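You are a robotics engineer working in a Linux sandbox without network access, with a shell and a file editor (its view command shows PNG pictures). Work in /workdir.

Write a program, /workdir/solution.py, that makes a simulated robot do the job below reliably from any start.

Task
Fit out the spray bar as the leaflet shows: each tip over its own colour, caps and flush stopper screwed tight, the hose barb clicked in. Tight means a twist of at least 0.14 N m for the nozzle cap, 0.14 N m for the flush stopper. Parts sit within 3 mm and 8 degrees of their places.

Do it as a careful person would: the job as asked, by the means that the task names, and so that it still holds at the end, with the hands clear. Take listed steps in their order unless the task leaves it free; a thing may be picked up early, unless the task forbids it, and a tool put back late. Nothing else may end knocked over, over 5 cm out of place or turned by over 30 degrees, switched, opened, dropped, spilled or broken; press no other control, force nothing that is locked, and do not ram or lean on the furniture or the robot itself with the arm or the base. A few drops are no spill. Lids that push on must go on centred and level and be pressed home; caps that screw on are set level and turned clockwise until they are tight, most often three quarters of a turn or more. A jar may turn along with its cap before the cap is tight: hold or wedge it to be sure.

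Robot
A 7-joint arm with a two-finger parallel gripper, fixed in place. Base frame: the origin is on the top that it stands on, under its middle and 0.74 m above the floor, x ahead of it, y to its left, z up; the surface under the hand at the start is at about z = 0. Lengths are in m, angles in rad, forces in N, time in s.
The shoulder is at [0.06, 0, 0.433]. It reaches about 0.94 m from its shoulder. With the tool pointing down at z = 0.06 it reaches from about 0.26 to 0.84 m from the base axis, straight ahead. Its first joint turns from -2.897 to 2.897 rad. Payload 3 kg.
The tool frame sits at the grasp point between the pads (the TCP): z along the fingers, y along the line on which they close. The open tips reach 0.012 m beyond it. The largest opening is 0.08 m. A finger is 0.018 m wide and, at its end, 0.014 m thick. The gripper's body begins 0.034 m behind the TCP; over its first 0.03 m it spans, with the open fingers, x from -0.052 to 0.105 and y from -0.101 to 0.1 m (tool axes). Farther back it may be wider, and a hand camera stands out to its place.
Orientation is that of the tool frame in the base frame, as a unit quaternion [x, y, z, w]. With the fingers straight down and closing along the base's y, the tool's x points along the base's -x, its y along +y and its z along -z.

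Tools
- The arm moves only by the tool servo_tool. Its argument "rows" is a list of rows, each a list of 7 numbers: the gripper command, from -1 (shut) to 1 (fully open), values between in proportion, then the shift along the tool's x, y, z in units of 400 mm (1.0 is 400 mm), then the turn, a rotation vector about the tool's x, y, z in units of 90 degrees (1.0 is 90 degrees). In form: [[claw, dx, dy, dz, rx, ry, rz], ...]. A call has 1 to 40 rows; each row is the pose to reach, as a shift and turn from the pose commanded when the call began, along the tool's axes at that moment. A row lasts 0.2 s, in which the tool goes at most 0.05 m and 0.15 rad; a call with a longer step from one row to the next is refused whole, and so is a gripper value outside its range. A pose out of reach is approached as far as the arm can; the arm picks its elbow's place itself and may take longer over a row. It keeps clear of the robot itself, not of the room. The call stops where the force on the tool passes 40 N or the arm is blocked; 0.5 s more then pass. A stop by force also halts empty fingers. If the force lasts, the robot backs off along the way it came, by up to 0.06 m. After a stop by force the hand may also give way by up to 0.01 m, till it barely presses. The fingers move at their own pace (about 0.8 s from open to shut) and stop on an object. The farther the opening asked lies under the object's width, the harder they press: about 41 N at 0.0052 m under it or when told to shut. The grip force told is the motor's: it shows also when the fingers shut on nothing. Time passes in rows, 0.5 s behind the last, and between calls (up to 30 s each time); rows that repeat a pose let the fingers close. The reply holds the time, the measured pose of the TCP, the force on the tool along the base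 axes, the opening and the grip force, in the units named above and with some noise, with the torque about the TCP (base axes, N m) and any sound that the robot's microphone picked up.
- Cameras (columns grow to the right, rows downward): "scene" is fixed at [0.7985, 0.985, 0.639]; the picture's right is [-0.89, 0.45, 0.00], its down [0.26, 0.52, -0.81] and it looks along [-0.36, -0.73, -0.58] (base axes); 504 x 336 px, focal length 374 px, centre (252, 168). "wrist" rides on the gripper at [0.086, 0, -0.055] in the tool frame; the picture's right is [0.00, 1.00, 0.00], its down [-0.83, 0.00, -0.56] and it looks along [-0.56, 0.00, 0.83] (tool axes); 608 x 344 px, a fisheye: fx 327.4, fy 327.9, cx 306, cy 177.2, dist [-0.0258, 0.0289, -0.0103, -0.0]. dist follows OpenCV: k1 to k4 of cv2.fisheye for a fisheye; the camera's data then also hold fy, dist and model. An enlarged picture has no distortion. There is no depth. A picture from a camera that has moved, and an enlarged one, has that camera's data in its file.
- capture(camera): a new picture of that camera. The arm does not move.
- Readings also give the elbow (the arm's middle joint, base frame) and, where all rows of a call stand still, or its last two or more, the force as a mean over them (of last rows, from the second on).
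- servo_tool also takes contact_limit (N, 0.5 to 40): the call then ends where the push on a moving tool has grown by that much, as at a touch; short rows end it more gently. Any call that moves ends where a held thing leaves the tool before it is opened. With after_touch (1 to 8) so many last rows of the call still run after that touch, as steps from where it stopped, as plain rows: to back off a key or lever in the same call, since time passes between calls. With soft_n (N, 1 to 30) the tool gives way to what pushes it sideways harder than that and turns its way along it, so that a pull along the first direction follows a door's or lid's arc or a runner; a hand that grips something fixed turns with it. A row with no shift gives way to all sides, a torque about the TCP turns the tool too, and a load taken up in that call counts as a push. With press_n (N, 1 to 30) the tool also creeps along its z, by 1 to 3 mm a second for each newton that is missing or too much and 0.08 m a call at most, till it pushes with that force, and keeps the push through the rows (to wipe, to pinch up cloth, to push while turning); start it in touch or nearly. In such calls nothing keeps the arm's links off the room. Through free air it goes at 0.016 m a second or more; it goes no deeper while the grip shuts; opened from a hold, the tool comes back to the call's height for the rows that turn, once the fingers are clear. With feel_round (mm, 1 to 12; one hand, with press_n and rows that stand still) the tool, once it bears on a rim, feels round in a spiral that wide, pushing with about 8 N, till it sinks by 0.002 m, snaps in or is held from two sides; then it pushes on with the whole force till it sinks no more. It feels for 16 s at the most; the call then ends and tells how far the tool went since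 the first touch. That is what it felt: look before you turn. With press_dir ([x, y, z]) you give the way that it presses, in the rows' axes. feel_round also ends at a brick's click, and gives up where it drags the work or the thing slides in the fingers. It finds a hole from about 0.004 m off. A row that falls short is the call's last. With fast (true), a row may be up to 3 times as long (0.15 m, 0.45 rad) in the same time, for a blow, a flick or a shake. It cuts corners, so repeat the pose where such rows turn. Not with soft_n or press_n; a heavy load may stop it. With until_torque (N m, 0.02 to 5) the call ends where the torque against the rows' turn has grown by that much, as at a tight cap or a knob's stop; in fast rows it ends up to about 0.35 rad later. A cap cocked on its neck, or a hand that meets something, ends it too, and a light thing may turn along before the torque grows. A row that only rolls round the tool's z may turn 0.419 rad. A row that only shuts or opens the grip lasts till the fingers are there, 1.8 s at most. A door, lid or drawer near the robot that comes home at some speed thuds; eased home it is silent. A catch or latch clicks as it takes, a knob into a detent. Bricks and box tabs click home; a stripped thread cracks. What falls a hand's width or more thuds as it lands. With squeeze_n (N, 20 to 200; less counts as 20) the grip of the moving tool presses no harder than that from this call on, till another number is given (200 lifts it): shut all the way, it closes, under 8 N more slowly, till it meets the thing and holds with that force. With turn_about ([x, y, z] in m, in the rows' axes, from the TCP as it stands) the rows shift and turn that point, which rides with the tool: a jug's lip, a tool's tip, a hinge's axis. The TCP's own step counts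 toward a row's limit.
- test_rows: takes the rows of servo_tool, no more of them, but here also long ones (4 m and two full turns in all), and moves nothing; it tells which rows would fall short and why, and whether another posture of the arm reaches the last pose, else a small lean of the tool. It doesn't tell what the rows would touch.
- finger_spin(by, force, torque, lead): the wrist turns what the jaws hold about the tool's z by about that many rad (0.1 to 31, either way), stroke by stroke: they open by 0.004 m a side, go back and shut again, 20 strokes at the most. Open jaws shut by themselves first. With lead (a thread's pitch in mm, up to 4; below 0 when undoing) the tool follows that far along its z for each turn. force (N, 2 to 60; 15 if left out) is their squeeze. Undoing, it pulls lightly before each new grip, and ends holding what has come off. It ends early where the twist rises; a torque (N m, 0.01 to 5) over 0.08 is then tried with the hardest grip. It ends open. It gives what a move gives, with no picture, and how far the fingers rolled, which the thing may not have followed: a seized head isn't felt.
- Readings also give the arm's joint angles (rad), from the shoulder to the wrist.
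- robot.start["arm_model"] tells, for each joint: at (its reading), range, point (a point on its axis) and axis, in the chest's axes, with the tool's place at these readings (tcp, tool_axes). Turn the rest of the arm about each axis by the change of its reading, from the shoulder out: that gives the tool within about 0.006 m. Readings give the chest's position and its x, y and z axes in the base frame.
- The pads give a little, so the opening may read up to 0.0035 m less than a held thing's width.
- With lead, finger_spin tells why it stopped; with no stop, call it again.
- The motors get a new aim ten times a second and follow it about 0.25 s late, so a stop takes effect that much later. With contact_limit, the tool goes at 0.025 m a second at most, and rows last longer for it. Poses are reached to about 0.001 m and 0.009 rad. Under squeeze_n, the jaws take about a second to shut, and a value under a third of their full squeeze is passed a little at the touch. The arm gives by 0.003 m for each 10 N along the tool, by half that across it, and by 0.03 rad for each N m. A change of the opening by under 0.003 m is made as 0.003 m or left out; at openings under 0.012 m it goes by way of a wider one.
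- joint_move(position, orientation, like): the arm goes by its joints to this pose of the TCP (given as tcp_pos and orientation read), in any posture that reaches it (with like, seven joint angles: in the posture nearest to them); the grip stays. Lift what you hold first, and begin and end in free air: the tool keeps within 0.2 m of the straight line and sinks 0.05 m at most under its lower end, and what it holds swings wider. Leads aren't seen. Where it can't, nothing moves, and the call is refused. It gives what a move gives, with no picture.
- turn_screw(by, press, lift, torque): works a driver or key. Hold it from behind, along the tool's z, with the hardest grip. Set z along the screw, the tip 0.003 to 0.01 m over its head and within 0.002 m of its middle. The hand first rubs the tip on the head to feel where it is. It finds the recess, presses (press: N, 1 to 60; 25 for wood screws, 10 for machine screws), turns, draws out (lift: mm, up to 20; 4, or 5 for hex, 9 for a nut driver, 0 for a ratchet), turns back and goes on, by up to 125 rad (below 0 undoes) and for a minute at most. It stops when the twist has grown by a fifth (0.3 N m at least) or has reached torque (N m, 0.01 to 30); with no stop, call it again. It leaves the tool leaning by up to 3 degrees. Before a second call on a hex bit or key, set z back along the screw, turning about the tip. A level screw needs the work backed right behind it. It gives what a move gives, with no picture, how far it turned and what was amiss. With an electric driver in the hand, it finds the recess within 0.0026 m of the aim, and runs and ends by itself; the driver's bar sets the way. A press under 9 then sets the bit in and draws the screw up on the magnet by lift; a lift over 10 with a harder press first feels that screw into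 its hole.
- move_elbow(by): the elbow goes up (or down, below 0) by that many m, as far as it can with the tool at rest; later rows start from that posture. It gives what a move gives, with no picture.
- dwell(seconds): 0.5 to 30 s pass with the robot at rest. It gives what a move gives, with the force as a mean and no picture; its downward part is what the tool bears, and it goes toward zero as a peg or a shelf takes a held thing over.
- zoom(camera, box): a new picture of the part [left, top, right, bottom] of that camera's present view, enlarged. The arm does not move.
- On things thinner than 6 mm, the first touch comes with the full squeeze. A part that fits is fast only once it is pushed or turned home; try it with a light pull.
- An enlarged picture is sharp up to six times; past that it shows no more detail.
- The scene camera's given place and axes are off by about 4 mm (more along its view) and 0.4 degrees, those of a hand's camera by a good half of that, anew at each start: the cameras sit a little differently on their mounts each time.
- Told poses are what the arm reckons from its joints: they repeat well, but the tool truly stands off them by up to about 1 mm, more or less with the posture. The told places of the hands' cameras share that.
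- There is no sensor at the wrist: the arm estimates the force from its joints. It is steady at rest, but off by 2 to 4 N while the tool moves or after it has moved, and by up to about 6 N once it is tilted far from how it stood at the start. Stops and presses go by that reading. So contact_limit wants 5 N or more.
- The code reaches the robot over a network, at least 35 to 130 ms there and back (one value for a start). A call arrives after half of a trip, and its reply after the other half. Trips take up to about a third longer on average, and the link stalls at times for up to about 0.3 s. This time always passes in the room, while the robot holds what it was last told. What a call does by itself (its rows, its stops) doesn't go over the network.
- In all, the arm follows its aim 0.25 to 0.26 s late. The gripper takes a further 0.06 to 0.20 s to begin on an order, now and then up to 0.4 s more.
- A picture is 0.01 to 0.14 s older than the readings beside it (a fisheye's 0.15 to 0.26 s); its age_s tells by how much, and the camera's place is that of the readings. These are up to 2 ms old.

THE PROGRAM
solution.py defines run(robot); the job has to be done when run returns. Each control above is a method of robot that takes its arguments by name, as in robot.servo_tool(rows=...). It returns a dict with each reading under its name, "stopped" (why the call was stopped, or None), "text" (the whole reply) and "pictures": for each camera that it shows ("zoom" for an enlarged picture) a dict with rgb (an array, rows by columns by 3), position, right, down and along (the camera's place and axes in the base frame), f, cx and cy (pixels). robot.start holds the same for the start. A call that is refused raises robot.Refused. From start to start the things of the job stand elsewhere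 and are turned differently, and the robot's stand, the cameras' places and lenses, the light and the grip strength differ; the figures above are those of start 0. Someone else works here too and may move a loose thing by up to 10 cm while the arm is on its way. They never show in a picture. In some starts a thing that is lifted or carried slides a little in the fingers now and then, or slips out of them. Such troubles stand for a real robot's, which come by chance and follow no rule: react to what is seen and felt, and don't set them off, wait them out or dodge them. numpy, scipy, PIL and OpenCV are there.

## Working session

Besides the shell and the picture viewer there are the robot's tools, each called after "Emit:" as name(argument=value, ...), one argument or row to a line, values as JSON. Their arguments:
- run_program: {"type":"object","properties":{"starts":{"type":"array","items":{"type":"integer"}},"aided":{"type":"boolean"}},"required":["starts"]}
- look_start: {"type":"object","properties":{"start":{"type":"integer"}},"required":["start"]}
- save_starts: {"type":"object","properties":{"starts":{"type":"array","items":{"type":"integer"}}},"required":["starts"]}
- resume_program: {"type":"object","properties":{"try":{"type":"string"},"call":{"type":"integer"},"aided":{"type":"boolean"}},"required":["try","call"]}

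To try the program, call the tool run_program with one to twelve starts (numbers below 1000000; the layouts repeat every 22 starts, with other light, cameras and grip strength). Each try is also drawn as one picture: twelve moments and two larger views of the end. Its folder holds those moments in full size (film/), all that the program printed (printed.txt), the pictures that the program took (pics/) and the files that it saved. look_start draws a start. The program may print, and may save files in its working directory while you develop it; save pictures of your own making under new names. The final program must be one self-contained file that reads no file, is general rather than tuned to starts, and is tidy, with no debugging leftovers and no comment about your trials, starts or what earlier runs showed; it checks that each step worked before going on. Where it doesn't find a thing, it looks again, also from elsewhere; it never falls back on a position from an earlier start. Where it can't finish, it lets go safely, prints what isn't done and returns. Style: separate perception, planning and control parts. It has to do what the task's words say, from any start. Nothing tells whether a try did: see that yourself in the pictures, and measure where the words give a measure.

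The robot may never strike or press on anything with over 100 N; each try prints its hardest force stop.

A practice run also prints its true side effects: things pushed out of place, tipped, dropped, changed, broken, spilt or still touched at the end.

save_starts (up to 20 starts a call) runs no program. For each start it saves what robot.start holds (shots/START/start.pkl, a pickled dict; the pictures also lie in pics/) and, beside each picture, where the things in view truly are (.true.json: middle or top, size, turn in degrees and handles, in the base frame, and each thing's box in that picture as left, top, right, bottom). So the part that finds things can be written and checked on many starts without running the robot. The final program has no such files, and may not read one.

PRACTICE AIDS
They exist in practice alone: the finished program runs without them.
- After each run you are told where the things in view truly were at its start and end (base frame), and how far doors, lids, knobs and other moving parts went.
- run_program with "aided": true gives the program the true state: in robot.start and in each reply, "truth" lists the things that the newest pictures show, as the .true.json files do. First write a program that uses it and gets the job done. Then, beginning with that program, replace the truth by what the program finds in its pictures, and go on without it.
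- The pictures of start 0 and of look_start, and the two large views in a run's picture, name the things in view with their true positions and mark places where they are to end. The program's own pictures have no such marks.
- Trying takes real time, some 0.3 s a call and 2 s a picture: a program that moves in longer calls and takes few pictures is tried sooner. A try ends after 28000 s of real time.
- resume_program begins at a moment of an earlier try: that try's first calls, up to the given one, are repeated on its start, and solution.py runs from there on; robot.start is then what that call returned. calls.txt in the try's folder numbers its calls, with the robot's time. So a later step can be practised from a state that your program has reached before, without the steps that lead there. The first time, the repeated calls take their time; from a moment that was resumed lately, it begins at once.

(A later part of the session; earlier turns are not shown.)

```bash
cd /workdir && sed -n 1,330p src/f_plan.py
```

```text
FINGER_SKIN = skin(FINGER, 6 * MM)
HAND_SKIN = np.vstack([skin(piece, 17 * MM) for piece in HAND])
WRIST_BALLS = np.array([[0, 0, -130, 47], [0, -60, -135, 35],
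                        [0, 0, -170, 52], [0, 0, -210, 56], [0, 0, -250, 52]]) * MM
FAR, DEEP = 0.03, 0.005
HIGH = 0.17                  # from this height on, a joint move may stray as far as it can without touching the bar


def hand_balls(*gaps, load=None):
    """The hand at each of the openings, and what it holds, as balls in the tool's frame: x, y, z and radius."""
    parts = [((FINGER_SKIN + [0, gap / 2, 0]) * [1, side, 1], 0) for gap in gaps for side in (1, -1)]
    parts.append((HAND_SKIN, 3 * MM))
    if load is not None:
        parts.append((load.pose.apply(load.kind.points[::4]), 0))
    return np.vstack([np.column_stack([points, np.full(len(points), radius)]) for points, radius in parts]
                     + [WRIST_BALLS])


def bunched(points):
    """The points' numbers, in rows of a dozen or fewer that lie close together."""
    count = 2 ** max(0, int(np.ceil(np.log2(len(points) / 12))))
    bunches = np.resize(np.arange(len(points)), (1, -(-len(points) // count) * count))
    while len(bunches) < count:
        widest = np.ptp(points[bunches], axis=1).argmax(1)[:, None]
        bunches = np.take_along_axis(bunches, points[bunches, widest].argsort(1), 1).reshape(2 * len(bunches), -1)
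    return bunches


class Room:
    """What the hand and the arm have to keep clear of: the table at its level, and solids with their padding."""

    def __init__(self, level, solids, padded=()):
        self.level, self.lumps, boxes = level, [], []
        for (piece, pose), padding in [(s, 0.0) for s in (BERTH, *solids)] + [(s, 0.012) for s in padded]:
            points, normals = pose.apply(piece.points), piece.planes[:, :3] @ pose.R.T
            self.lumps.append((normals, (piece.planes[:, 3] - normals @ pose.p - padding)[:, None]))
            boxes.append((points.min(0) - padding, points.max(0) + padding))
        self.lows, self.highs = np.transpose(boxes, (1, 2, 0))[..., None]

    def distance(self, points, radii, berth=True):
        """The least gap between the solids and each row of balls, up to FAR; rough if they overlap by more than DEEP.

        The balls are taken in bunches, most of which can be ruled out whole.
        """
        bunches = bunched(points[0])
        rows, gaps = np.repeat(np.arange(len(points)), len(bunches)), np.full(len(points), FAR)
        points = np.ascontiguousarray(points[:, bunches].reshape(len(rows), -1, 3).T)
        radii, middles = np.tile(radii[bunches].T, len(gaps)), points.mean(1, keepdims=True)
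        sizes = (np.linalg.norm(points - middles, axis=0) + radii).max(0)
        near = np.all((middles + (sizes + FAR) > self.lows) & (middles - (sizes + FAR) < self.highs), axis=0)
        near[0] &= berth
        for k in np.flatnonzero(near.any(1)):
            (normals, offsets), at = self.lumps[k], np.flatnonzero(near[k] & (gaps > -DEEP)[rows])
            at = at[(normals @ middles[:, 0, at] + offsets).max(0) - sizes[at] < gaps[rows[at]]]
            apart = (normals @ points[..., at].reshape(3, -1) + offsets).max(0).reshape(len(radii), -1) - radii[:, at]
            np.minimum.at(gaps, rows[at], apart.min(0))
        return gaps

    def hand_gaps(self, p, R, balls):
        """For each tool pose: the gap to the solids and the gap to the table."""
        gaps, heights = np.empty((2, len(p)))
        for batch in (slice(first, first + 128) for first in range(0, len(p), 128)):
            points = p[batch, None] + balls[:, :3] @ R[batch].transpose(0, 2, 1)
            gaps[batch] = self.distance(points, balls[:, 3])
            heights[batch] = (points[..., 2] - balls[:, 3]).min(1) - self.level
        return gaps, heights

    def arm_gaps(self, points, axes):
        """For each posture: the gap between the wrist, forearm or elbow and anything else."""
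        wrist, elbow, side = points[:, 5], points[:, 3], axes[:, 5]
        forearm = [wrist + share * (elbow - wrist) + s * side
                   for share, half in ((0, 0.065), (0.2, 0.055), (0.45, 0.045)) for s in (-half, 0, half)]
        balls = np.stack([*forearm, points[:, 2], elbow], 1)
        radii = np.full(balls.shape[1], 0.06)
        return np.minimum(self.distance(balls, radii, berth=False), (balls[..., 2] - radii).min(1) - self.level)

    def hemming(self, place):
        """How hard it is to get at a place, steeply or aslant from the best side: 0 in the open, 6 under the bar."""
        ways = np.vstack([ring(np.cos(slope), np.sin(slope), 16) for slope in np.radians((40, 65, 90))])
        gaps = self.distance(place + ways[:, None] * np.linspace(0.008, 0.08, 12)[:, None], np.zeros(12), berth=False)
        return (FAR - gaps.reshape(3, -1).max(1).mean()) / (5 * MM)

    def in_sight(self, origin, targets):
        """The share of the targets that no solid hides from the origin."""
        points = origin + np.linspace(0.15, 0.985, 60)[:, None] * (np.atleast_2d(targets) - origin)[:, None]
        return float(np.mean(self.distance(points, np.zeros(60), berth=False) > 0))


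@dataclass(eq=False)
class Way:
    """A way in from free air to a working pose, in straight stretches."""
    poses: list              # the first lies in free air, the last is the working pose
    gap: float               # the fingers' opening on the way
    cost: float
    note: object = None
    shut: float = None       # the opening on the way back, if the fingers close
    posture: np.ndarray = None

    @property
    def gaps(self):
        return (self.gap,) if self.shut is None else (self.gap, self.shut)

    def steps(self, length=8 * MM):
        counts = [int(np.ceil(a.gap_to(b)[0] / length)) for a, b in zip(self.poses, self.poses[1:])]
        return [Pose(a.p + k / n * (b.p - a.p), b.R) for a, b, n in zip(self.poses, self.poses[1:], counts)
                for k in range(n)] + self.poses[-1:]


def crowding(gaps, wanted=8 * MM):
    return 3 * np.maximum(0, 1 - gaps / wanted) ** 2


def rolling(thing, way):
    """A cost for moving a part in a way in which it may roll off; a seal on edge is to topple instead."""
    weight = 0 if thing.standing else 4 if thing.kind is SEAL else 1
    return weight * np.linalg.norm(np.cross(thing.pose.axis, unit(way)))


def within_finger(x, z):
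    """How far a point lies within the finger's outline, as seen along the line on which it closes."""
    return np.minimum(0.009 - np.abs(x), 0.012 - z)


def pad_seat(hold, axis, up, height):
    """Where on the pads (x, z of the tool) a hold's middle should lie, and how firm that is (0 to 1).

    axis and up are the part's axis and the vertical in the tool's axes; height is the hold's above the floor.
    """
    middle, length = np.mean(hold.span) * MM, np.ptp(hold.span) * MM
    seats = np.stack(np.meshgrid(np.arange(-9, 9.1, 0.5), [0], np.arange(-3, 12.1, 0.5)), -1).reshape(-1, 3) * MM
    tips = FINGER.points[FINGER.points[:, 2] > -0.01] * [1, 0, 1]
    along, above = (tips[None] - seats[:, None]) @ axis + middle, (tips[None] - seats[:, None]) @ up + height
    allowed = (along.min(1) >= hold.lowest * MM) & (above.min(1) > 0.8 * MM)
    x, _, z = np.moveaxis(seats[:, None] + np.linspace(-0.5, 0.5, 7)[:, None] * length * axis, -1, 0)
    inside = np.minimum(within_finger(x, z), z + 0.005)
    firmness = np.clip(inside / min(3 * MM, length / 2), 0, 1).mean(1) * allowed
    best = np.argmax(firmness - np.linalg.norm(seats - [0, 0, 0.006], axis=1))
    return seats[best], firmness[best]


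def closing_lines(thing, hold):
    """The level directions along which the pads may close on a part, each with a cost."""
    axis = thing.pose.axis
    if hold.across:
        spin, leeway = hold.across
        offsets = np.arange(-leeway, leeway + 1, 8)
        lines = [(thing.pose.R @ flat(np.radians(spin + offset)), 0.6 * (offset / max(leeway, 1)) ** 2)
                 for offset in offsets]
    elif abs(axis[2]) > 0.9:
        lines = [(flat(angle), 0.0) for angle in np.radians(np.arange(0, 180, 10))]
    else:
        lines = [(unit(np.cross(axis, UP)), 0.0)]
    return [(sign * flat(heading(way)), cost + 10 * way[2] ** 2)
            for way, cost in lines if abs(way[2]) < 0.35 for sign in (1, -1)]


def grasp_poses(thing):
    """Every tool pose that takes the part by one of its holds, with the width held and a cost."""
    standing = thing.standing
    pitches = (0, -12, -24, -36, -46, 12, 24) if standing else range(-48, 31, 6)
    lean = 4 if thing.kind is SEAL and not thing.perched else 20
    seats = {}
    for rank, hold in enumerate(thing.kind.holds):
        middle = thing.pose.apply(UP * np.mean(hold.span) * MM)
        height = middle[2] - thing.floor + (8 * MM if thing.perched else 0.5 * MM if thing.kind is SEAL else 0)
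        for (across, extra), pitch in itertools.product(closing_lines(thing, hold), pitches):
            R = tool_axes(heading(across) - np.pi / 2, np.radians(pitch))
            key = rank, *np.round(thing.pose.axis @ R, 1), pitch
            if key not in seats:
                seats[key] = pad_seat(hold, thing.pose.axis @ R, R[2], height)
            seat, firmness = seats[key]
            if firmness > 0.15:
                cost = extra + 2 * rank + 2.5 * (1 - firmness) + (abs(pitch) / lean if standing else (pitch / 50) ** 2)
                yield Pose(middle - R @ seat, R), hold.width * MM, cost


def pinch_poses(thing):
    """Tool poses that pinch the part anywhere between two opposite bulges, with the width held and a cost."""
    points = thing.pose.apply(thing.kind.skin)
    first = heading(thing.pose.R[:, 0] if thing.standing else thing.pose.axis)
    for yaw, pitch in itertools.product(first + np.radians(np.arange(0, 360, 10)), (0, -16, -32, -46, 14, 28)):
        R = tool_axes(yaw, np.radians(pitch))
        tips = thing.floor - (FINGER.points @ R[2]).min()
        places = np.array([thing.middle * [1, 1, 0] + ahead * MM * flat(yaw) + (tips + above * MM) * UP
                           for ahead in np.arange(-22.5, 23, 2.5) for above in (1, 4, 7, 11)])
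        x, y, z = np.moveaxis((points @ R)[None] - (places @ R)[:, None], -1, 0)
        depth = within_finger(x, z)
        reach, contact, firmness = [], [], []
        for side in (y, -y):
            reach.append(np.where(depth > -0.8 * MM, side, -np.inf).max(1))
            touching = (side > reach[-1][:, None] - 0.5 * MM) & (depth > 0) & (z > -0.005)
            firmness.append(np.where(touching, depth, 0).max(1))
            contact.append([np.sum(c * touching, 1) / np.maximum(touching.sum(1), 1) for c in (x, z)])
        firmness, width = np.minimum(*firmness), np.maximum(reach[0] + reach[1], MM)
        askew = np.linalg.norm(np.subtract(*contact), axis=0) / width
        costs = 8 * askew + 2.5 * np.maximum(0, 1 - firmness / (5 * MM)) + abs(pitch) / 40
        for k in np.flatnonzero((firmness > 1.8 * MM) & (askew < 0.35) & (width > 4.5 * MM)):
            yield Pose(places[k] + R[:, 1] * (reach[0][k] - reach[1][k]) / 2, R), round(width[k] / MM) * MM, costs[k]


# How the hand may lean while one fingertip works on a part: pitch and roll (degrees), and the openings (mm).
LEANS = (*((pitch, 0, (0, 34, 78)) for pitch in (0, -15, 15, -30, 30, -42, -49, -57)),
         (0, 22, (0, 34, 78)), (0, 38, (78,)), (-30, 26, (78,)), (18, 30, (78,)))


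def stances(yaws):
    """The tool's axes for each lean, the working finger's axes and lowest corners, the openings and a cost."""
    for yaw, (pitch, roll, gaps), side in itertools.product(yaws, LEANS, (1, -1)):
        R = tool_axes(yaw, np.radians(pitch)) @ turn([np.radians(side * roll), 0, 0])
        heights = FINGER.points @ (R[2] * [1, side, 1])
        sole = FINGER.points[heights < heights.min() + 0.1 * MM]
        yield R, R * [1, side, 1], sole, np.array(gaps) * MM, abs(pitch) / 25 + roll / 15


def pressing_poses(thing, yaws):
    """Tool poses in which a fingertip bears on a crest of the part, with the opening and a cost."""
    points = thing.pose.apply(thing.kind.skin)
    near = cKDTree(points[:, :2]).query_ball_point(points[:, :2], 3 * MM)
    crests, spots = points[points[:, 2] > np.array([points[k, 2].max() for k in near]) - 0.5 * MM], []
    for crest in crests[np.argsort(np.linalg.norm((crests - thing.middle)[:, :2], axis=1) - 3 * crests[:, 2])]:
        if all(np.linalg.norm((crest - spot)[:2]) > 6 * MM for spot in spots):
            spots.append(crest)
    for crest, (R, axes, sole, gaps, cost) in itertools.product(spots, stances(yaws)):
        cost += 250 * np.linalg.norm((crest - thing.middle)[:2]) + {4: 0, 2: 2, 1: 4}[len(sole)]
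        touches = [sole.mean(0), *(0.65 * sole + 0.35 * sole.mean(0) if len(sole) > 1 else ())]
        for (k, touch), gap in itertools.product(enumerate(touches), gaps):
            yield Pose(crest - axes @ (touch + [0, gap / 2, 0]), R), gap, cost + (k > 0) + 12 * gap


def pushing_poses(thing, way, yaws):
    """Tool poses in which a finger, going that way low down, is about to meet the part, with the opening and a cost."""
    points = thing.pose.apply(thing.kind.skin[::len(thing.kind.skin) // 300 + 1])
    low, side = thing.middle[2] + 2 * MM if thing.perched else thing.floor + 1.2 * MM, np.cross(UP, way)
    starts = thing.middle * [1, 1, 0] + low * UP - 0.06 * way + np.arange(-12, 13, 4)[:, None] * MM * side
    for R, axes, sole, gaps, cost in stances(yaws):
        runs = FINGER.entry((points - starts[:, None]) @ axes + sole.mean(0), -way @ axes)
        firsts = runs.min(1)
        levers = (runs <= firsts[:, None] + 0.7 * MM) @ (thing.middle - points)
        askew = np.arctan2(levers @ side, levers @ way)
        for k, gap in itertools.product(np.flatnonzero(np.isfinite(firsts) & (np.abs(askew) < 0.7)), gaps):
            place = starts[k] + (firsts[k] - 2.5 * MM) * way - axes @ (sole.mean(0) + [0, gap / 2, 0])
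            yield Pose(place, R), gap, 1 + cost + 5 * askew[k] ** 2 + 12 * gap


def nipping_poses(thing, yaw):
    """Tool poses in which the pads, low down, close on whatever bit of the part they reach; with opening and cost."""
    points = thing.pose.apply(thing.kind.skin)
    for pitch, ahead in itertools.product((0, -30, -42, -49, 30), np.arange(-36, 6, 1.5) * MM):
        R = tool_axes(yaw, np.radians(pitch))
        finger = FINGER.points @ R.T
        place = thing.middle + ahead * flat(yaw) + (thing.floor + MM - finger[:, 2].min() - thing.middle[2]) * UP
        x, y, z = ((points - place) @ R).T
        bite, passed = within_finger(x, z).max(), y[(points - place) @ flat(yaw) < (finger @ flat(yaw)).max() + MM]
        if bite > MM:
            yield (Pose(place + R[:, 1] * (passed.min() + passed.max()) / 2, R),
                   np.ceil(np.ptp(passed) / (4 * MM) + 1.2) * 4 * MM, 1 + abs(pitch) / 25 + max(0, 8 - bite / MM))


def restings(load):
    """Axes within the hand's lean in which a held part can be let go so that it lies still; the best first."""
    kind, pitches = load.kind, np.radians(np.arange(-48, 33, 2))
    choices = np.array([tool_axes(0, pitch) for pitch in pitches]) @ load.pose.R
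    spins = np.array([turn(spin * UP) for spin in np.radians(np.arange(0, 360, 180 if kind.winged else 4))])
    found = []
    for rest in kind.rests:
        misfits = np.arccos(np.clip(choices[:, 2] @ (spins @ kind.rest_axes(rest)[2]).T, -1, 1)).min(1)
        k = np.argmin(misfits + 0.05 * np.abs(pitches))
        found.append((max(misfits[k], 0.35), rest[0] == 180, abs(pitches[k]), k))
    return [choices[k] for misfit, *_, k in sorted(found) if misfit == min(found)[0]]


def lifting_poses(thing):
    """Tool poses that take the part in any way; if it is upside down, best so that it can be laid on its side."""
    stuck = {}
    for pose, width, cost in itertools.chain(grasp_poses(thing), pinch_poses(thing)):
        key = pose.R.tobytes()
        if key not in stuck:
            stuck[key] = thing.pose.axis[2] < -0.8 and restings(in_hand(thing, pose))[0][2, 2] < -0.8
        yield pose, width, cost + 10 * stuck[key]


class Planner:
    """Chooses viewpoints, grasps, placings and routes in a room."""

    def __init__(self, kinematics, room, posture, tried):
        self.kinematics, self.room, self.posture, self.tried = kinematics, room, posture, tried

    def sift(self, ways, load=None, least=1.2 * MM):
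        """Yields those of the ways that the arm can go, roughly the cheapest first."""
        if ways:
            spare = self.kinematics.spare_reach(*stacked([pose for way in ways for pose in way.poses]))
            firsts = np.cumsum([0] + [len(way.poses) for way in ways[:-1]])
            ways = list(itertools.compress(ways, np.minimum.reduceat(spare, firsts) > 0))
        for openings in {way.gaps for way in ways}:
            group, balls = [way for way in ways if way.gaps == openings], hand_balls(*openings)
            poses = list({way.poses[-1]: None for way in group})
            gaps, heights = self.room.hand_gaps(*stacked(poses), balls)
            costs = dict(itertools.compress(zip(poses, crowding(gaps)), (gaps > least) & (heights > 0)))
            for way in group:
                way.cost += costs.get(way.poses[-1], np.inf)
        ways, served = sorted((way for way in ways if way.cost < np.inf), key=lambda way: way.cost), set()
        while ways := [way for way in ways if way.poses[-1] not in served]:
            batch, ways = ways[:40], ways[40:]
            inner, reached = self.kinematics.inverse([way.poses[-1] for way in batch],
                                                     free=lambda q: self._arm_gaps(q) > 0)
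            outer, entered = self.kinematics.inverse([way.poses[0] for way in batch], inner)
            gaps = np.minimum(self._arm_gaps(inner), self._arm_gaps(outer))
            costs = (np.maximum(self.kinematics.strain(inner), self.kinematics.strain(outer)) + crowding(gaps, 0.02)
                     + 0.12 * np.abs(outer - self.posture).max(1) + 0.5 * np.abs(outer - inner).max(1))
            for way, posture, cost in zip(batch, outer, costs):
                way.posture, way.cost = posture, way.cost + cost
            for way in sorted(itertools.compress(batch, reached & entered & (gaps > 0)), key=lambda way: way.cost):
                if way.poses[-1] not in served and self._free(way, load(way) if load else None, least):
                    served.add(way.poses[-1])
                    yield way
            served.update(way.poses[-1] for way in itertools.compress(batch, ~reached))

    def _arm_gaps(self, q):
        return self.room.arm_gaps(*self.kinematics.forward(q)[2:])

    def _free(self, way, load, least):
        p, R = stacked(way.steps())
        gaps = self.room.hand_gaps(p, R, hand_balls(*way.gaps))[0]
        if load is not None:
            points = p[:, None] + load.pose.apply(load.kind.points[::2]) @ R.transpose(0, 2, 1)
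            carried = self.room.distance(points, np.zeros(points.shape[1]))
            if carried.min() < min(carried[-1] - 0.5 * MM, least):
                return False
```

```bash
cd /workdir && sed -n 331,600p src/f_plan.py
```

```text
        return gaps.min() > least and gaps[0] > 6 * MM

    def viewpoints(self, eye, target, distance, tilt, gap, unlike=(), aside=0.0, rolls=(0,), leeway=25):
        """Poses that show the target about tilt degrees off the vertical, from other sides than the rays in unlike.

        The target comes aside degrees under the picture's middle; the camera is rolled by one of the rolls.
        """
        way = eye.told.R @ [0, np.sin(np.radians(aside)), np.cos(np.radians(aside))]
        slant = np.degrees(angle_between(way, UP))
        probes = target + np.vstack([ring(8 * MM, 0, 6), [0, 0, 0]]) + 3 * MM * UP
        ways = []
        choices = itertools.product(range(0, 360, 20), (0, -0.5, 0.5, 1, 1.6), (1, 0.8, 1.3), rolls)
        for yaw, more, farther, roll in choices:
            R = tool_axes(np.radians(yaw), np.radians(tilt + more * leeway - slant)) @ turn(np.radians(roll) * way)
            ray = R @ way
            camera = target - farther * distance * ray
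            alike = sum(max(0, 1 - angle_between(ray, other) / 0.8) for other in unlike)
            cost = abs(more) + 3 * abs(np.log(farther)) + 3 * alike
            ways.append(Way([Pose(camera - R @ eye.told.p, R)], gap, cost, camera))
        for way in ways:
            way.cost += np.inf if way.poses[0].p[2] < self.room.level + 0.06 else 0
        found = itertools.islice(self.sift(ways, least=0.015), 30)
        return sorted(found, key=lambda way: way.cost + 5 * (1 - self.room.in_sight(way.note, probes)))

    def grasps(self, thing, poses):
        """Ways to the poses at which the fingers shut: from above, along the fingers or low from the side."""
        ways = []
        for pose, width, cost in () if thing.kind is SEAL and not thing.standing else poses:
            cost += self._distrust(pose)
            side = unit(np.cross(pose.R[:, 1], UP))
            tracks = [([0.06 * UP], 0), ([0.06 * UP - 0.035 * pose.axis, -0.035 * pose.axis], 0.6)]
            tracks += [([0.06 * UP + s * side, 0.003 * UP + s * side, 0.002 * UP], 1.2) for s in (-0.035, 0.035)]
            for (play, narrow), (track, awkward) in itertools.product(((12 * MM, 0), (5 * MM, 0.8)), tracks):
                ways.append(Way([pose.shifted(shift) for shift in track] + [pose],
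                                width + play, cost + narrow + awkward, shut=width))
        return self.sift(ways, lambda way: in_hand(thing, way.poses[-1]))

    def _distrust(self, pose):
        """A cost for poses like those that have been tried."""
        return sum(4 * (pose.R[:, 1] @ old.R[:, 1]) ** 8 * max(0, 1 - angle_between(pose.axis, old.axis) / 0.6)
                   for old in self.tried if np.linalg.norm(pose.p - old.p) < 0.015)

    def placings(self, load, width, seat, step=15, drop=7 * MM):
        """Ways that set the held part down in the seat's pose, turned about the vertical as suits the arm.

        Where the fingers can't go all the way down, the way ends a little higher and the part is to drop.
        """
        middle = seat.apply(load.kind.centre)
        goals = [seat.turned(spin * UP, middle) for spin in np.radians(np.arange(0, 360, step))]
        poses = [goal @ load.pose.inverse() for goal in goals]
        (p, R), rises = stacked(poses), np.arange(0, drop + 0.1 * MM, 0.5 * MM)
        clear = np.array([np.minimum(*self.room.hand_gaps(p + rise * UP, R, hand_balls(width))) > 0.6 * MM
                          for rise in rises])
        ways = [Way([pose.shifted((rise + 0.045) * UP), pose.shifted(rise * UP)], width + 8 * MM,
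                    100 * rise + angle_between(pose.axis, -UP) ** 2, goal)
                for pose, goal, rise, possible in zip(poses, goals, rises[clear.argmax(0)], clear.any(0)) if possible]
        return self.sift(ways, least=0.3 * MM)

    def transfers(self, thing, seat):
        """Yields the grasps from which a part can be brought to its seat, roughly the cheapest first."""
        grasps, placings = itertools.islice(self.grasps(thing, grasp_poses(thing)), 64), {}
        while batch := list(itertools.islice(grasps, 8)):
            for grasp in batch:
                load = in_hand(thing, grasp.poses[-1])
                key = grasp.shut, *np.round(load.pose.axis, 1)
                if key not in placings:
                    placings[key] = next(self.placings(load, grasp.shut, seat), None)
                grasp.cost += placings[key].cost if placings[key] else np.inf
            yield from sorted((grasp for grasp in batch if grasp.cost < np.inf), key=lambda grasp: grasp.cost)

    def stagings(self, load, width, places, seat):
        """Yields ways to lay the held part down at one of the places, first so that it can go on to the seat."""
        spare = []
        for place, R in itertools.product(places, restings(load)):
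            for way in itertools.islice(self.placings(load, width, load.kind.resting(place, R), 45, 14 * MM), 4):
                if len(spare) < 24 and not next(self.transfers(Thing(load.kind, way.note), seat), None):
                    spare.append(way)
                elif len(spare) < 24:
                    yield way
        yield from spare

    def shoves(self, thing, facing):
        """Yields ways to bring a part that the fingers can't get round into the open; their note tells the manner.

        The hand comes square to the facing, or at even steps from it.
        """
        yaws = facing + np.radians(np.arange(0, 360, 15))
        plans = sorted([*self._drags(thing, yaws), *self._nips(thing, yaws), *self._pushes(thing, yaws)],
                       key=lambda plan: plan[0])
        for first in range(0, len(plans), 1000):
            ways = []
            for cost, manner, pose, gap, stroke in plans[first:first + 1000]:
                shifts = {"drag": (stroke + 0.05 * UP, stroke + 3 * MM * UP, 3 * MM * UP, 0),
                          "nip": (stroke + 0.05 * UP, stroke, 0),
                          "push": (0.05 * UP - 0.035 * pose.axis, -0.035 * pose.axis, 0, stroke)}[manner]
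                ways.append(Way([*map(pose.shifted, shifts)], gap, cost, manner, gap / 3 if manner == "nip" else None))
            yield from self.sift(ways)

    def _roomy(self, thing, choices, margin):
        """Those of the poses, each with its opening and cost, that keep the hand off the room and the part."""
        choices, itself = list(choices), Room(self.room.level, thing.solids)
        for opening in {gap for _, gap, _ in choices}:
            group, balls = [choice for choice in choices if choice[1] == opening], hand_balls(opening)
            (p, R), left = stacked([pose for pose, _, _ in group]), np.arange(len(group))
            tests = (self.room, balls[::12], 0), (self.room, balls, 1.3 * MM), (itself, balls, margin)
            for room, some, least in tests:
                gaps, heights = room.hand_gaps(p[left], R[left], some)
                left = left[(gaps > least) & (heights > 0)]
            yield from ((pose, gap, cost + self._distrust(pose)) for pose, gap, cost in (group[k] for k in left))

    def _sliding(self, thing, stroke):
        """A cost for sliding the part so far: for scraping on the way, and for ending hemmed in or far out."""
        points, track = thing.pose.apply(thing.kind.skin), np.linspace(0, 1, 9)[:, None, None] * stroke
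        gaps = self.room.distance(points + track + 2 * MM * UP, np.zeros(len(points)))
        before, after = (self.room.hemming(thing.middle + shift) for shift in (0, stroke))
        return (2 * max(0, min(gaps[0], MM) - gaps.min()) / MM + 0.5 * crowding(gaps[-1], FAR)
                + after + 2 * max(0, after - before) + 60 * max(0, np.hypot(*(thing.middle + stroke)[:2]) - 0.76))

    def _drags(self, thing, yaws):
        """Plans to press a fingertip on a part and draw it along, if it can over no plate's edge."""
        pulls = [length * flat(yaw) for length in (0.03, 0.055) for yaw in yaws]
        costs = []
        for pull in pulls:
            under = [*thing.middle[:2], thing.floor - 3 * MM] + np.linspace(0, 1.3, 12)[:, None, None] * pull
            borne = self.room.distance(under, np.zeros(1)) < 0
            costs.append(self._sliding(thing, pull) + rolling(thing, pull) + 8 * (borne.all() != borne.any()))
        for pose, gap, cost in self._roomy(thing, pressing_poses(thing, yaws), -0.7 * MM):
            yield from ((cost + costs[k], "drag", pose, gap, pulls[k]) for k in np.argsort(costs)[:8])

    def _nips(self, thing, yaws):
        """Plans to catch a bit of the part between the pads and draw it straight back."""
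        for yaw in () if thing.kind is SEAL and not thing.standing else yaws:
            pulls = [(pull, self._sliding(thing, pull)) for pull in (-0.03 * flat(yaw), -0.055 * flat(yaw))]
            for pose, gap, cost in self._roomy(thing, nipping_poses(thing, yaw), 0.5 * MM):
                yield from ((cost + more, "nip", pose, gap, pull) for pull, more in pulls if gap <= 0.08)

    def _pushes(self, thing, yaws):
        """Plans to push a part along or over with one finger. Short strokes do little good."""
        for way in map(flat, yaws):
            strokes = [(length * MM * way, self._sliding(thing, length * MM * way) + max(0, 20 - length) / 3)
                       for length in (7, 11, 18, 28, 40)]
            strokes = [(stroke, cost + rolling(thing, way)) for stroke, cost in strokes if cost < 18]
            for pose, gap, cost in self._roomy(thing, pushing_poses(thing, way, yaws) if strokes else (), 0.5 * MM):
                yield from ((cost + more, "push", pose, gap, stroke) for stroke, more in strokes)

    def pats(self, seal):
        """Ways to bring the fingertips down on a seal, either side of the strainer's stem."""
        top = seal.pose.p + (2 * SEAL.centre[2] + FINGER.points[:, 2].max() + 1.5 * MM) * UP
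        poses = [Pose(top, tool_axes(yaw)) for yaw in np.radians(np.arange(0, 360, 22.5))]
        ways = [Way([pose.shifted(0.03 * UP), pose], 11 * MM, self._distrust(pose)) for pose in poses]
        return self.sift(ways, least=0)

    def route(self, goal, gap, load=None, barred=()):
        """Legs that lead to the goal posture along straight, free lines of the joints; None if there are none.

        A leg is the posture at its end, and whether the tool is to be steered there rather than swung by a joint move.
        None of them ends near one of the barred postures, unless the goal does.
        """
        balls, ends = hand_balls(gap, load=load), np.array([self.posture, goal])
        end_gaps, end_heights = self._posture_gaps(ends, balls)

        def free(postures):
            away = np.abs(postures[:, None] - ends).max(2)
            gaps, heights = self._posture_gaps(postures, balls)
            return ((gaps >= np.minimum(0.012, (end_gaps - 1.5 * MM + 0.03 * away).min(1)))
                    & (heights >= np.minimum(0.04, (end_heights - 2 * MM + 0.03 * away).min(1))))

        nodes, known = ends, {}
        for source in (self._stopovers, self._detours):
            more = [q for q in source(ends) if all(np.abs(q - other).max() > 0.2 for other in barred)]
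            nodes = np.vstack([nodes, *itertools.compress(more, free(np.array(more)) if more else ())])
            if chain := self._search(nodes, free, known):
                return [leg for a, b in zip(chain, chain[1:]) for leg in self._legs(nodes[a], nodes[b])]
        return None

    def _manners(self, q):
        """For each two postures: whether their line runs low, and whether steering leads to about its end."""
        heights = self.kinematics.forward((q[:, None] + q).reshape(-1, 7) / 2)[0][:, 2].reshape(len(q), -1)
        low = np.diag(heights) < HIGH
        idle = np.abs(np.sum((q[:, None] - q) * self.kinematics.idle_motion(q), axis=-1))
        return low[:, None] | low | (heights < HIGH - 0.01), np.maximum(idle, idle.T) < 0.35

    def _search(self, nodes, free, known):
        """The best chain of free lines from the first node to the second. Lines are tested only as needed."""
        lengths, (low, steerable) = np.abs(nodes[:, None] - nodes).max(2), self._manners(nodes)
        heights = self.kinematics.forward(nodes)[0][:, 2]
        costs = lengths + 0.8 + 10 * (low & ~steerable) + 15 * np.maximum(0, heights - 0.2)
        while len(known) < 150:
            for (a, b), passable in known.items():
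                costs[a, b] = costs[a, b] if passable else np.inf
            before = dijkstra(costs, indices=0, return_predecessors=True)[1]
            if before[1] < 0:
                break
            chain = [1]
            while chain[0]:
                chain.insert(0, before[chain[0]])
            for a, b in zip(chain, chain[1:]):
                if (a, b) not in known:
                    known[a, b] = free(np.linspace(nodes[a], nodes[b], int(lengths[a, b] / 0.03) + 4)).all()
                if not known[a, b]:
                    break
            else:
                return chain
        return None

    def _detours(self, ends):
        """Postures strewn about the ends and between them."""
        chance = np.random.default_rng(0)
        shares = np.clip(chance.uniform(-0.5, 1.5, (120, 1)), 0, 1)
        postures = ends[0] + shares * (ends[1] - ends[0]) + chance.normal([0, -0.2, 0, -0.2, 0, 0, 0], 0.3, (120, 7))
        return np.clip(postures, self.kinematics.low + 0.1, self.kinematics.high - 0.1)

    def _stopovers(self, ends):
        """Postures over either end, and upright ones between and beside them."""
        p, R = self.kinematics.forward(ends)[:2]
        lifted = [(Pose(p[k] + rise * UP, R[k]), ends[k]) for k in (0, 1)
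                  for rise in (0.04, max(HIGH + 2 * MM - p[k, 2], 0.08), 0.24)]
        for share, height in itertools.product((0, 0.33, 0.67, 1), (0.2, 0.38)):
            seed = ends[0] + share * (ends[1] - ends[0])
            place, axes = (x[0] for x in self.kinematics.forward(seed)[:2])
            upright = tool_axes(heading(np.cross(axes[:, 1], UP)))
            for reach in (np.clip(np.hypot(*place[:2]), 0.36, 0.7), 0.42):
                lifted.append((Pose(reach * flat(heading(place)) + height * UP, upright), seed))
        q, ok = self.kinematics.inverse([pose for pose, _ in lifted], np.array([seed for _, seed in lifted]))
        return q[ok]

    def _posture_gaps(self, q, balls):
        p, R, points, axes = self.kinematics.forward(q)
        gaps, heights = self.room.hand_gaps(p, R, balls)
        return np.minimum(gaps, self.room.arm_gaps(points, axes)), heights

    def _legs(self, a, b):
        """A low line is steered if it can be, else cut into short joint moves.

        Others are cut till the tool goes fairly straight.
        """
        low, steerable = (manner[0, 1] for manner in self._manners(np.array([a, b])))
        if low and steerable:
            return [(b, True)]
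        if low:
            return [(q, False) for q in np.linspace(a, b, int(np.abs(b - a).max() / 0.6) + 2)[1:]]
        p = self.kinematics.forward(np.linspace(a, b, 20))[0]
        stray = np.linalg.norm(p - np.linspace(p[0], p[-1], len(p)), axis=1).max()
        if stray < 0.14 and p[:, 2].min() > min(p[[0, -1], 2]) - 0.03:
            return [(b, False)]
        return self._legs(a, (a + b) / 2) + self._legs((a + b) / 2, b)


def room_of(site, without=None):
    """The room as far as it is known. Before the bar is found, anything may stand about up to 0.29 m high."""
    if site.bar is None:
        return Room(0.29, STAND)
    things = [thing for thing in (*site.loose, *site.fitted, *site.unchecked.values()) if thing is not without]
    padded = [(piece, site.bar.pose) for piece in BEYOND] + ([(LEAFLET, site.leaflet)] if site.leaflet else [])
    return Room(site.bar.level, site.furniture + [solid for thing in things for solid in thing.solids], padded)


def free_places(site, views, near):
    """Places on bare table, within easy reach and well clear of everything, the handiest first."""
    grid = level_grid(site.bar.pose.p, 0.5, 0.005)
    bare, seen = from_above(views, grid, lambda view: view.evidence("table"))
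    room = ndimage.distance_transform_edt(seen & (bare > 0.5)) * 0.005
    places, room = grid[::4, ::4].reshape(-1, 3), room[::4, ::4].ravel()
    x, y, _ = site.bar.pose.local(places).T
    apart = np.min([np.linalg.norm(places - thing.middle, axis=1) for thing in site.loose]
                   + [np.full(len(places), 0.13)], axis=0)
    costs = (np.linalg.norm(places - near, axis=1) + 3 * np.maximum(0, np.abs(np.hypot(*places[:, :2].T) - 0.52) - 0.1)
             + 8 * np.maximum(0, 0.14 - np.hypot(np.maximum(0, np.abs(x) - 0.2), y)) + 3 * (0.13 - apart)
             + 8 * np.maximum(0, 0.06 - room) + 2 * np.maximum(0, -y - 0.05))
    return places[[k for k in np.argsort(costs) if room[k] > 0.03 and apart[k] > 0.05]]
```

```bash
cd /workdir && cat src/g_arm.py; grep -n -A40 "setback seal, third nozzle: it can't" runs/053_start254/trace.txt | cut -c1-200 | head -90
```

```text
# ---------------------------------------------------------------------------- control

class Setback(Exception):
    """A step went wrong, but another look and another try may mend it."""


class DeadEnd(Exception):
    """The job can't go on."""


class Arm:
    """Moves the arm and the fingers, and keeps the newest reading."""

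    SHORT = "the arm fell short"

    def __init__(self, robot):
        self.robot, self.reading = robot, robot.start
        self.kinematics = Kinematics(robot.start)
        self.claw = 1.0
        self.load = None                         # the part that was taken, in the tool's frame
        self.lost = False                        # whether it is known to have fallen out
        self.barred = []                         # postures that the arm has failed to reach since its last whole route
        self.offsets = np.zeros(7)               # how far the joints truly stand off their readings
        self._aim = tool_pose(robot.start)

    @property
    def error(self):
        return self.kinematics.errors([self.posture], self.offsets)[0]

    @property
    def pose(self):
        return self.error @ tool_pose(self.reading)

    @property
    def aim(self):
        """The pose last commanded, from which rows are reckoned."""
        return self.error @ self._aim

    @property
    def posture(self):
        return np.array(self.reading["joint angles"])

    @property
    def gap(self):
        return self.reading["finger_gap"]

    @property
    def holding(self):
        return self.load is not None and self.gap > MM and not self.lost

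    @property
    def heard(self):
        return "heard:" in self.reading["text"]

    def _take(self, reading, aim):
        self.reading = reading
        self.lost |= self.load is not None and "left the tool" in reading["text"]
        distance, angle = aim.gap_to(tool_pose(reading))
        self._aim = aim if distance < 1.4 * MM and angle < 0.016 and not reading["stopped"] else tool_pose(reading)
        return reading["stopped"] or (self.SHORT if distance > 8 * MM or angle > 0.06 else None)

    def _rows(self, steps):
        return [[self.claw, *row] for row in (np.asarray(steps, float) / np.repeat([0.4, np.pi / 2], 3)).tolist()]

    def _steps(self, poses):
        back = self.aim.inverse()
        return [[*step.p, *rotvec_of(step.R)] for step in (back @ pose for pose in poses)]

    def servo(self, steps, **options):
        """Runs rows of a shift (m) and a turn (rad) in the tool's axes; tells why they stopped short, if they did."""
        aim = self._aim @ Pose(np.array(steps[-1][:3], float), turn(steps[-1][3:]))
        return self._take(self.robot.servo_tool(rows=self._rows(steps), **options), aim)

    def follow(self, poses, **options):
        for first in range(0, len(poses), 40):
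            if stopped := self.servo(self._steps(poses[first:first + 40]), **options):
                return stopped
        return None

    def can_follow(self, poses):
        return not poses or "fall short" not in self.robot.test_rows(rows=self._rows(self._steps(poses)))["text"]

    def move(self, goal, pace=0.012, **options):
        """Goes straight to the pose, by pace metres in a row."""
        return self.follow(line(self.aim, goal, pace), **options)

    def feel_along(self, poses, slow=0.008, force=7):
        """Goes through the poses, creeping the last slow metres, up to a touch. Tells how far short it stayed."""
        goal, way = poses[-1], poses[-1].p - poses[-2].p
        near = goal.shifted(-min(slow, np.linalg.norm(way)) * unit(way))
        stops = [self.aim, *poses[:-1], near]
        path = [pose for a, b in zip(stops, stops[1:]) for pose in line(a, b, 5 * MM) + [b]]
        stopped = self.follow(path + [near, *line(near, goal, 1.5 * MM)], contact_limit=force)
        return goal.gap_to(self.pose)[0] if stopped else 0.0

    def open(self, gap):
        claw, self.load, self.lost = float(np.clip(gap / 0.04 - 1, -0.99, 1)), None, False
        if abs(claw - self.claw) > 0.03 or self.claw == -1:
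            self.claw = claw
            self.servo([np.zeros(6)])

    def grip(self, squeeze=200):
        self.claw = -1.0
        self.servo([np.zeros(6)], squeeze_n=squeeze)

    def pinch(self, gap):
        """Closes on a soft part no further than to this opening."""
        for _ in range(3):
            self.open(gap)
            self.servo([np.zeros(6)] * 2)
            if abs(self.gap - gap) < 0.9 * MM:
                break
            self.open(gap + 8 * MM)

    def swing(self, posture):
        """Goes to the posture by a joint move."""
        p, R = (x[0] for x in self.kinematics.forward(posture)[:2])
        orientation = Rotation.from_matrix(R).as_quat().tolist()
        try:
            reading = self.robot.joint_move(position=p.tolist(), orientation=orientation, like=posture.tolist())
        except self.robot.Refused:
            return self.steer(posture)
        return self._take(reading, Pose(p, R))

    def steer(self, posture):
        """Takes the tool along the path that it has on the straight line of the joints to the posture."""
        p, R = self.kinematics.forward(np.linspace(self.posture, posture, 31))[:2]
        shifts, turns = np.diff(p, axis=0), rotvec_of(R[1:] @ R[:-1].transpose(0, 2, 1))
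        strides = max(np.linalg.norm(shifts, axis=1).max() / 0.025, np.linalg.norm(turns, axis=1).max() / 0.11)
        postures = np.linspace(self.posture, posture, int(30 * strides) + 2)[1:]
        poses = list(map(Pose, *self.kinematics.forward(postures)[:2]))
        return next(filter(None, (self.follow(poses[k:k + 25]) for k in range(0, len(poses), 25))), None)

    def travel(self, legs):
        """Goes a route's legs; tells why it stopped short, if it did."""
        for posture, steered in legs:
            if stopped := self.steer(posture) if steered else self.swing(posture):
                self.barred.append(posture)
                return stopped
        self.barred.clear()
        return None


class Scout:
    """Takes the hand about the room, takes pictures, and keeps the site up to date."""

    def __init__(self, robot):
        self.robot, self.arm, self.eye, self.site = robot, Arm(robot), Eye(robot.start), Site()
        self.surveys = []

    def planner(self, without=None):
        return Planner(self.arm.kinematics, room_of(self.site, without), self.arm.posture, self.site.tried)

    def go(self, ways):
        """Takes the hand to the beginning of the first of the ways that it can get to, and returns that way."""
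        load = self.arm.load
        for way in itertools.islice(ways, 6):
            route = self.planner().route(way.posture, self.arm.gap if load else way.gap, load, self.arm.barred)
            if route is None:
                continue
            if not load:
                self.arm.open(way.gap)
            stopped = self.arm.travel(route)
            if not stopped and self.arm.can_follow(way.poses[1:]):
                return way
            if stopped not in (None, Arm.SHORT):
                raise Setback(f"stopped on the way: {stopped}")
            self.site.tried.append(way.poses[-1])
        raise Setback("no free way leads there")

    def picture(self, box):
        """Pictures are older than the readings beside them, so the hand first rests a moment."""
        time.sleep(0.3)
        return View(self.robot.zoom(camera="wrist", box=box)["pictures"]["zoom"], self.arm.pose, self.arm.gap, self.eye)

    def snap(self, target, half):
        return self.picture(self.eye.box(self.arm.pose, target, half))

    def look_at(self, target, distance, tilt, half, unlike=(), **options):
        """A view of what lies within half of the target, from another side than the views in unlike."""
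        rays = [target - view.camera.p for view in unlike]
        gap = 0.08 if half > 0.1 or options.get("aside") else self.arm.gap
        self.go(self.planner().viewpoints(self.eye, target, distance, tilt, gap, rays, **options))
        return self.snap(target, half)

    def explore(self):
        """Finds the bar, the leaflet and the parts, and learns where the camera truly sits."""
        self.arm.move(self.arm.pose.shifted(max(0.42 - self.arm.pose.p[2], 0) * UP), 0.03)
        overviews = self.find_bar()
        self.surveys = [self.survey(along, -0.02, 0.46) for along in (0, 0.28, -0.26)]
        self.site.leaflet = find_leaflet(overviews + self.surveys, self.site.bar) or self.site.leaflet
        self.gauge_ports(overviews + self.surveys)
        self.read_knobs()
        self.site.racks = {rack: pose for rack in RACKS if (pose := find_rack(self.surveys, self.site.bar, rack))}
        for view in self.surveys:
            self.site.take_in(view)

    def find_bar(self):
        views, (width, height) = [], self.eye.frame.tolist()
        for azimuth in np.radians((0, 50, -50, 100, -100)):
            R = tool_axes(azimuth + np.pi, -angle_between(self.eye.told.axis, UP))
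            lookout = Pose(0.45 * flat(azimuth) + 0.62 * UP - R @ self.eye.told.p, R)
            self.go(self.planner().sift([Way([lookout], 0.01, 0)]))
            views += [self.picture([left, 0, left + height, height]) for left in (0, width - height)]
            self.eye.learn_table(views)
            bar = find_bar(views)
            leaflet = bar and find_leaflet(views, bar)
            if leaflet:
                break
        if bar is None:
            raise DeadEnd("the spray bar can't be found")
        self.site.bar, self.site.leaflet = bar, leaflet
        return views

    def survey(self, along, across, distance):
        """A wide view from above of a place in the bar's frame."""
        return self.look_at(self.site.bar.pose.apply([along, across, 0]), distance, 0, distance, leeway=15)

    def gauge_ports(self, wide_views):
        """Calibrates on the pads, and on the empty bores: from all sides and distances, all over the picture."""
        site, eye, kinematics, views, sightings = self.site, self.eye, self.arm.kinematics, [], []
        plan = zip(itertools.cycle((NOZZLES[1], NOZZLES[0], FLUSH, NOZZLES[1], NOZZLES[2], INLET)),
                   itertools.cycle((0.22, 0.17, 0.15, 0.15, 0.24)),
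                   itertools.cycle(((0, (0,)), (20, (0,)), (-20, (0,)), (15, (90, -90)))))
        for port, distance, (aside, rolls) in itertools.islice(plan, 24):
            earlier = views[-2:] + [s.view for s in sightings if s.port is port]
            try:
                views.append(self.look_at(site.bar.mouth(port), distance, 30, 0.03, earlier,
                                          aside=aside, rolls=rolls, leeway=10))
            except Setback:
                continue
            place = find_bore(views[-1], site.bar, port, 15 * MM if len(sightings) < 3 else 5 * MM)
            if place is None:
                continue
            sightings.append(Sighting(port, views[-1], self.arm.posture, place))
            marks = [mark for view in wide_views for mark in find_pads(view)] if len(sightings) > 6 else []
            eye.mount, _, site.bar, misfit = calibrate(eye, kinematics, site.bar, sightings, marks)
            if len(sightings) > 5 and misfit.max() > MM:
                del sightings[misfit.argmax()]
            elif len(sightings) >= 16:
                break
        if len(sightings) < 7:
            raise DeadEnd("the bar's ports can't be made out")
        eye.mount, self.arm.offsets, site.bar, _ = calibrate(eye, kinematics, site.bar, sightings, marks)

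    def read_knobs(self):
        bar = self.site.bar
        for port in NOZZLES:
            knob = bar.pose.apply(KNOB + [port.along * MM, 0, 0])
            bar.paints[port] = (read_knob(self.surveys, bar, port)
                                or read_knob([self.look_at(knob, 0.2, 10, 0.04)], bar, port))
            if bar.paints[port] is None:
                raise DeadEnd(f"the colour of the {port.name} can't be told")

    def scan(self, place):
        self.site.take_in(self.look_at(place * [1, 1, 0], 0.36, 0, 0.36, leeway=15))

    def find(self, kind):
        """A loose part of the kind, seen closely from two sides. Looks further and further afield for it."""
        refuted = []
        stations = ((along, across) for across in (0.14, -0.13, 0.01, 0.3) for along in (0, 0.22, -0.22, 0.44, -0.44))
        for _ in range(40):
            guesses = [thing for thing in self.site.loose
                       if thing.kind is kind
                       and sum(np.linalg.norm(thing.middle - place) < 0.012 for place in refuted) < 2]
            if guesses:
                guess = max(guesses, key=lambda thing: thing.match)
                if thing := self.examine(guess):
                    return thing
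                refuted.append(guess.middle)
                self.scan(guess.middle)
            elif station := next(stations, None):
                with contextlib.suppress(Setback):
                    self.site.take_in(self.survey(*station, 0.34), kind)
            else:
                break
        raise DeadEnd(f"no {kind.name} can be found")

    def examine(self, guess):
        """The part that lies about where the guess does, or None."""
        site, kind, views, thing = self.site, guess.kind, [], guess
        site.forget(guess)
        while len(views) < 2 or (len(views) < 3 and thing.match < 0.7):
            views.append(self.look_at(thing.middle, 0.17, 25, 0.06, views))
            place = thing.middle * [1, 1, 0] + np.clip(thing.floor, site.bar.level, None) * UP
            thing = identify(views, kind, place, site.fixtures, 0.02 if len(views) == 1 else 0.012)
            if thing is None or thing.match < 0.4:
                return None
        for view in views:
            site.take_in(view)
        if thing.match < 0.58 or site.engulfs(thing):
            return None
        drop = min(thing.floor - site.floors(thing), key=abs)
        if abs(drop) < 2.4 * MM:
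            settled = Thing(kind, thing.pose.shifted(-drop * UP))
            spread = MM, MM, 0.03 * MM, 0.003, 0.003, 0.05
            thing = Thing(kind, fit(views, settled, spread, others=site.fixtures, reach=1.5 * MM).pose, thing.match)
        site.loose = [other for other in site.loose
                      if np.linalg.norm(other.middle - thing.middle) > kind.size] + [thing]
        return thing
822:>> setback seal, third nozzle: it can't be taken so that it fits
823->> do strainer third nozzle
824->> check_seat <strainer [ 336.6 -498.3   70.4] fl53.8 tilt0 yaw-58 m1.00>
825-     #396 joint 0  t868 [ 315.1 -580.8  200.2] F [0.6, -0.2, 0.4] Mz 0.17 gap 79.9 q7 1.47 qerr0.01  (2.8s)
826-     #397 servo 5  t870 [ 345.  -490.7  147.1] F [-0.7, 1.0, 2.0] Mz 0.08 gap 79.9 q7 1.543   (1.3s)
827-   steer dq [ 0.11 -0.03  0.01  0.25 -0.23 -0.22  0.13] qoff 0.08 
828-   go [30] -> <way [ 345.1 -491.2  146.9] c0.1 pitch6 yaw-140 n1 gap80> (4.1s)
829-     #398 view 96 TRUE nozzle strainer [0.336, -0.498, 0.071] tilt0 yaw-75.0 z[0.054, 0.087]
830-   fit [<view 96>] <strainer [ 336.8 -498.4   70.5] fl53.9 tilt1 yaw-56 m1.00> moved [ 0.2 -0.1  0.2]
831-   sits_right <view 96> <strainer [ 336.6 -498.3   70.4] fl53.8 tilt0 yaw-58 m1.00> Site -> <strainer [ 336.6 -498.3   70.4] fl53.8 tilt0 yaw-56 m1.00> (0.0s)
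832->> do seal first nozzle
833->> check_seal <seal [ 209.1 -371.3   80.3] fl78.8 tilt0 yaw-45 m1.00> first nozzle
834-     #399 servo 8  t873 [ 217.  -362.5  196.8] F [1.4, 1.3, -1.3] Mz 0.14 gap 79.9 q7 1.525   (2.3s)
835-   steer dq [-0.24 -0.46  0.1   0.6  -0.19 -0.14  0.03] qoff 0.24 
836-     #400 servo 2  t874 [ 217.3 -363.4  156. ] F [1.4, 0.4, 0.4] Mz 0.21 gap 79.9 q7 1.606   (0.9s)
837-   steer dq [-0.24  0.15  0.19 -0.04 -0.23 -0.1   0.18] qoff 0.19 
838-   go [30] -> <way [ 217.6 -364.2  156.8] c0.1 pitch6 yaw-140 n1 gap80> (3.3s)
839-     #401 view 97 TRUE nozzle strainer [0.209, -0.371, 0.071] tilt0 yaw45.0 z[0.054, 0.087] TRUE rubber seal [0.209, -0.372, 0.081] tilt0 yaw-160.0 z[0.079, 0.082]
840-   seal_state <view 97> first nozzle -> flat bare 0.46 flat 0.66 cocked 0.66
841-     #402 servo 2  t877 [ 216.1 -358.7  199.4] F [-0.6, 1.7, -1.4] Mz 0.07 gap 79.9 q7 1.281   (1.7s)
842-   steer dq [-0.06 -0.17  0.08  0.03  0.36  0.15 -0.34] qoff 0.09 
843-     #403 joint 0  t880 [ 203.3 -361.7  197.2] F [1.4, 0.9, -1.1] Mz 0.2 gap 79.9 q7 -0.206 qerr0.08  (3.2s)
844-     #404 servo 2  t881 [ 202.6 -360.5  156. ] F [1.1, 1.0, 1.1] Mz 0.13 gap 79.9 q7 -0.288   (1.8s)
845-   steer dq [ 0.07  0.16 -0.05 -0.03  0.08 -0.14 -0.06] qoff 0.03 
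846-   go [30] -> <way [ 203.5 -361.7  156.8] c0.3 pitch6 yaw-60 n1 gap80> (6.6s)
847-     #405 view 98 TRUE nozzle strainer [0.209, -0.371, 0.071] tilt0 yaw45.0 z[0.054, 0.087] TRUE rubber seal [0.209, -0.372, 0.081] tilt0 yaw-160.0 z[0.079, 0.082]
848-   seal_state <view 98> first nozzle -> flat bare 0.46 flat 0.66 cocked 0.61
849->> do seal middle nozzle
850->> check_seal <seal [ 272.8 -434.8   80.3] fl78.8 tilt0 yaw45 m1.00> middle nozzle
851-     #406 servo 4  t883 [ 267.  -424.3  155.6] F [1.8, 3.7, -0.4] Mz 0.19 gap 79.9 q7 -0.171   (2.3s)
852-   steer dq [ 0.08  0.13 -0.03 -0.26 -0.14  0.13  0.19] qoff 0.09 
853-   go [30] -> <way [ 267.3 -425.2  156.8] c0.0 pitch6 yaw-60 n1 gap80> (2.3s)
854-     #407 view 99 TRUE rubber seal [0.273, -0.435, 0.081] tilt0 yaw79.0 z[0.079, 0.082] TRUE nozzle strainer [0.272, -0.435, 0.071] tilt0 yaw-71.0 z[0.054, 0.087]
855-   seal_state <view 99> middle nozzle -> flat bare 0.47 flat 0.65 cocked 0.64
856-     #408 servo 5  t887 [ 219.4 -356.5  199.2] F [2.5, 1.4, -0.6] Mz 0.15 gap 79.9 q7 -0.569   (2.5s)
857-   steer dq [-0.03 -0.29 -0.02  0.22 -0.12  0.16 -0.4 ] qoff 0.04 
858-     #409 joint 0  t888 [ 262.5 -434.3  200.1] F [1.4, 2.1, 0.5] Mz 0.21 gap 79.9 q7 -1.054 qerr0.02  (1.6s)
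859-     #410 servo 5  t890 [ 262.1 -437.5  155.6] F [0.3, 0.9, 1.5] Mz 0.02 gap 79.9 q7 -1.681   (1.3s)
860-   steer dq [-0.09  0.12  0.09 -0.03  0.25 -0.09 -0.7 ] qoff 0.12 
861-   go [30] -> <way [ 262.4 -438.6  156.8] c0.2 pitch6 yaw20 n1 gap80> (5.5s)
862-     #411 view 100 TRUE rubber seal [0.273, -0.435, 0.081] tilt0 yaw79.0 z[0.079, 0.082] TRUE nozzle strainer [0.272, -0.435, 0.071] tilt0 yaw-71.0 z[0.054, 0.087]
```

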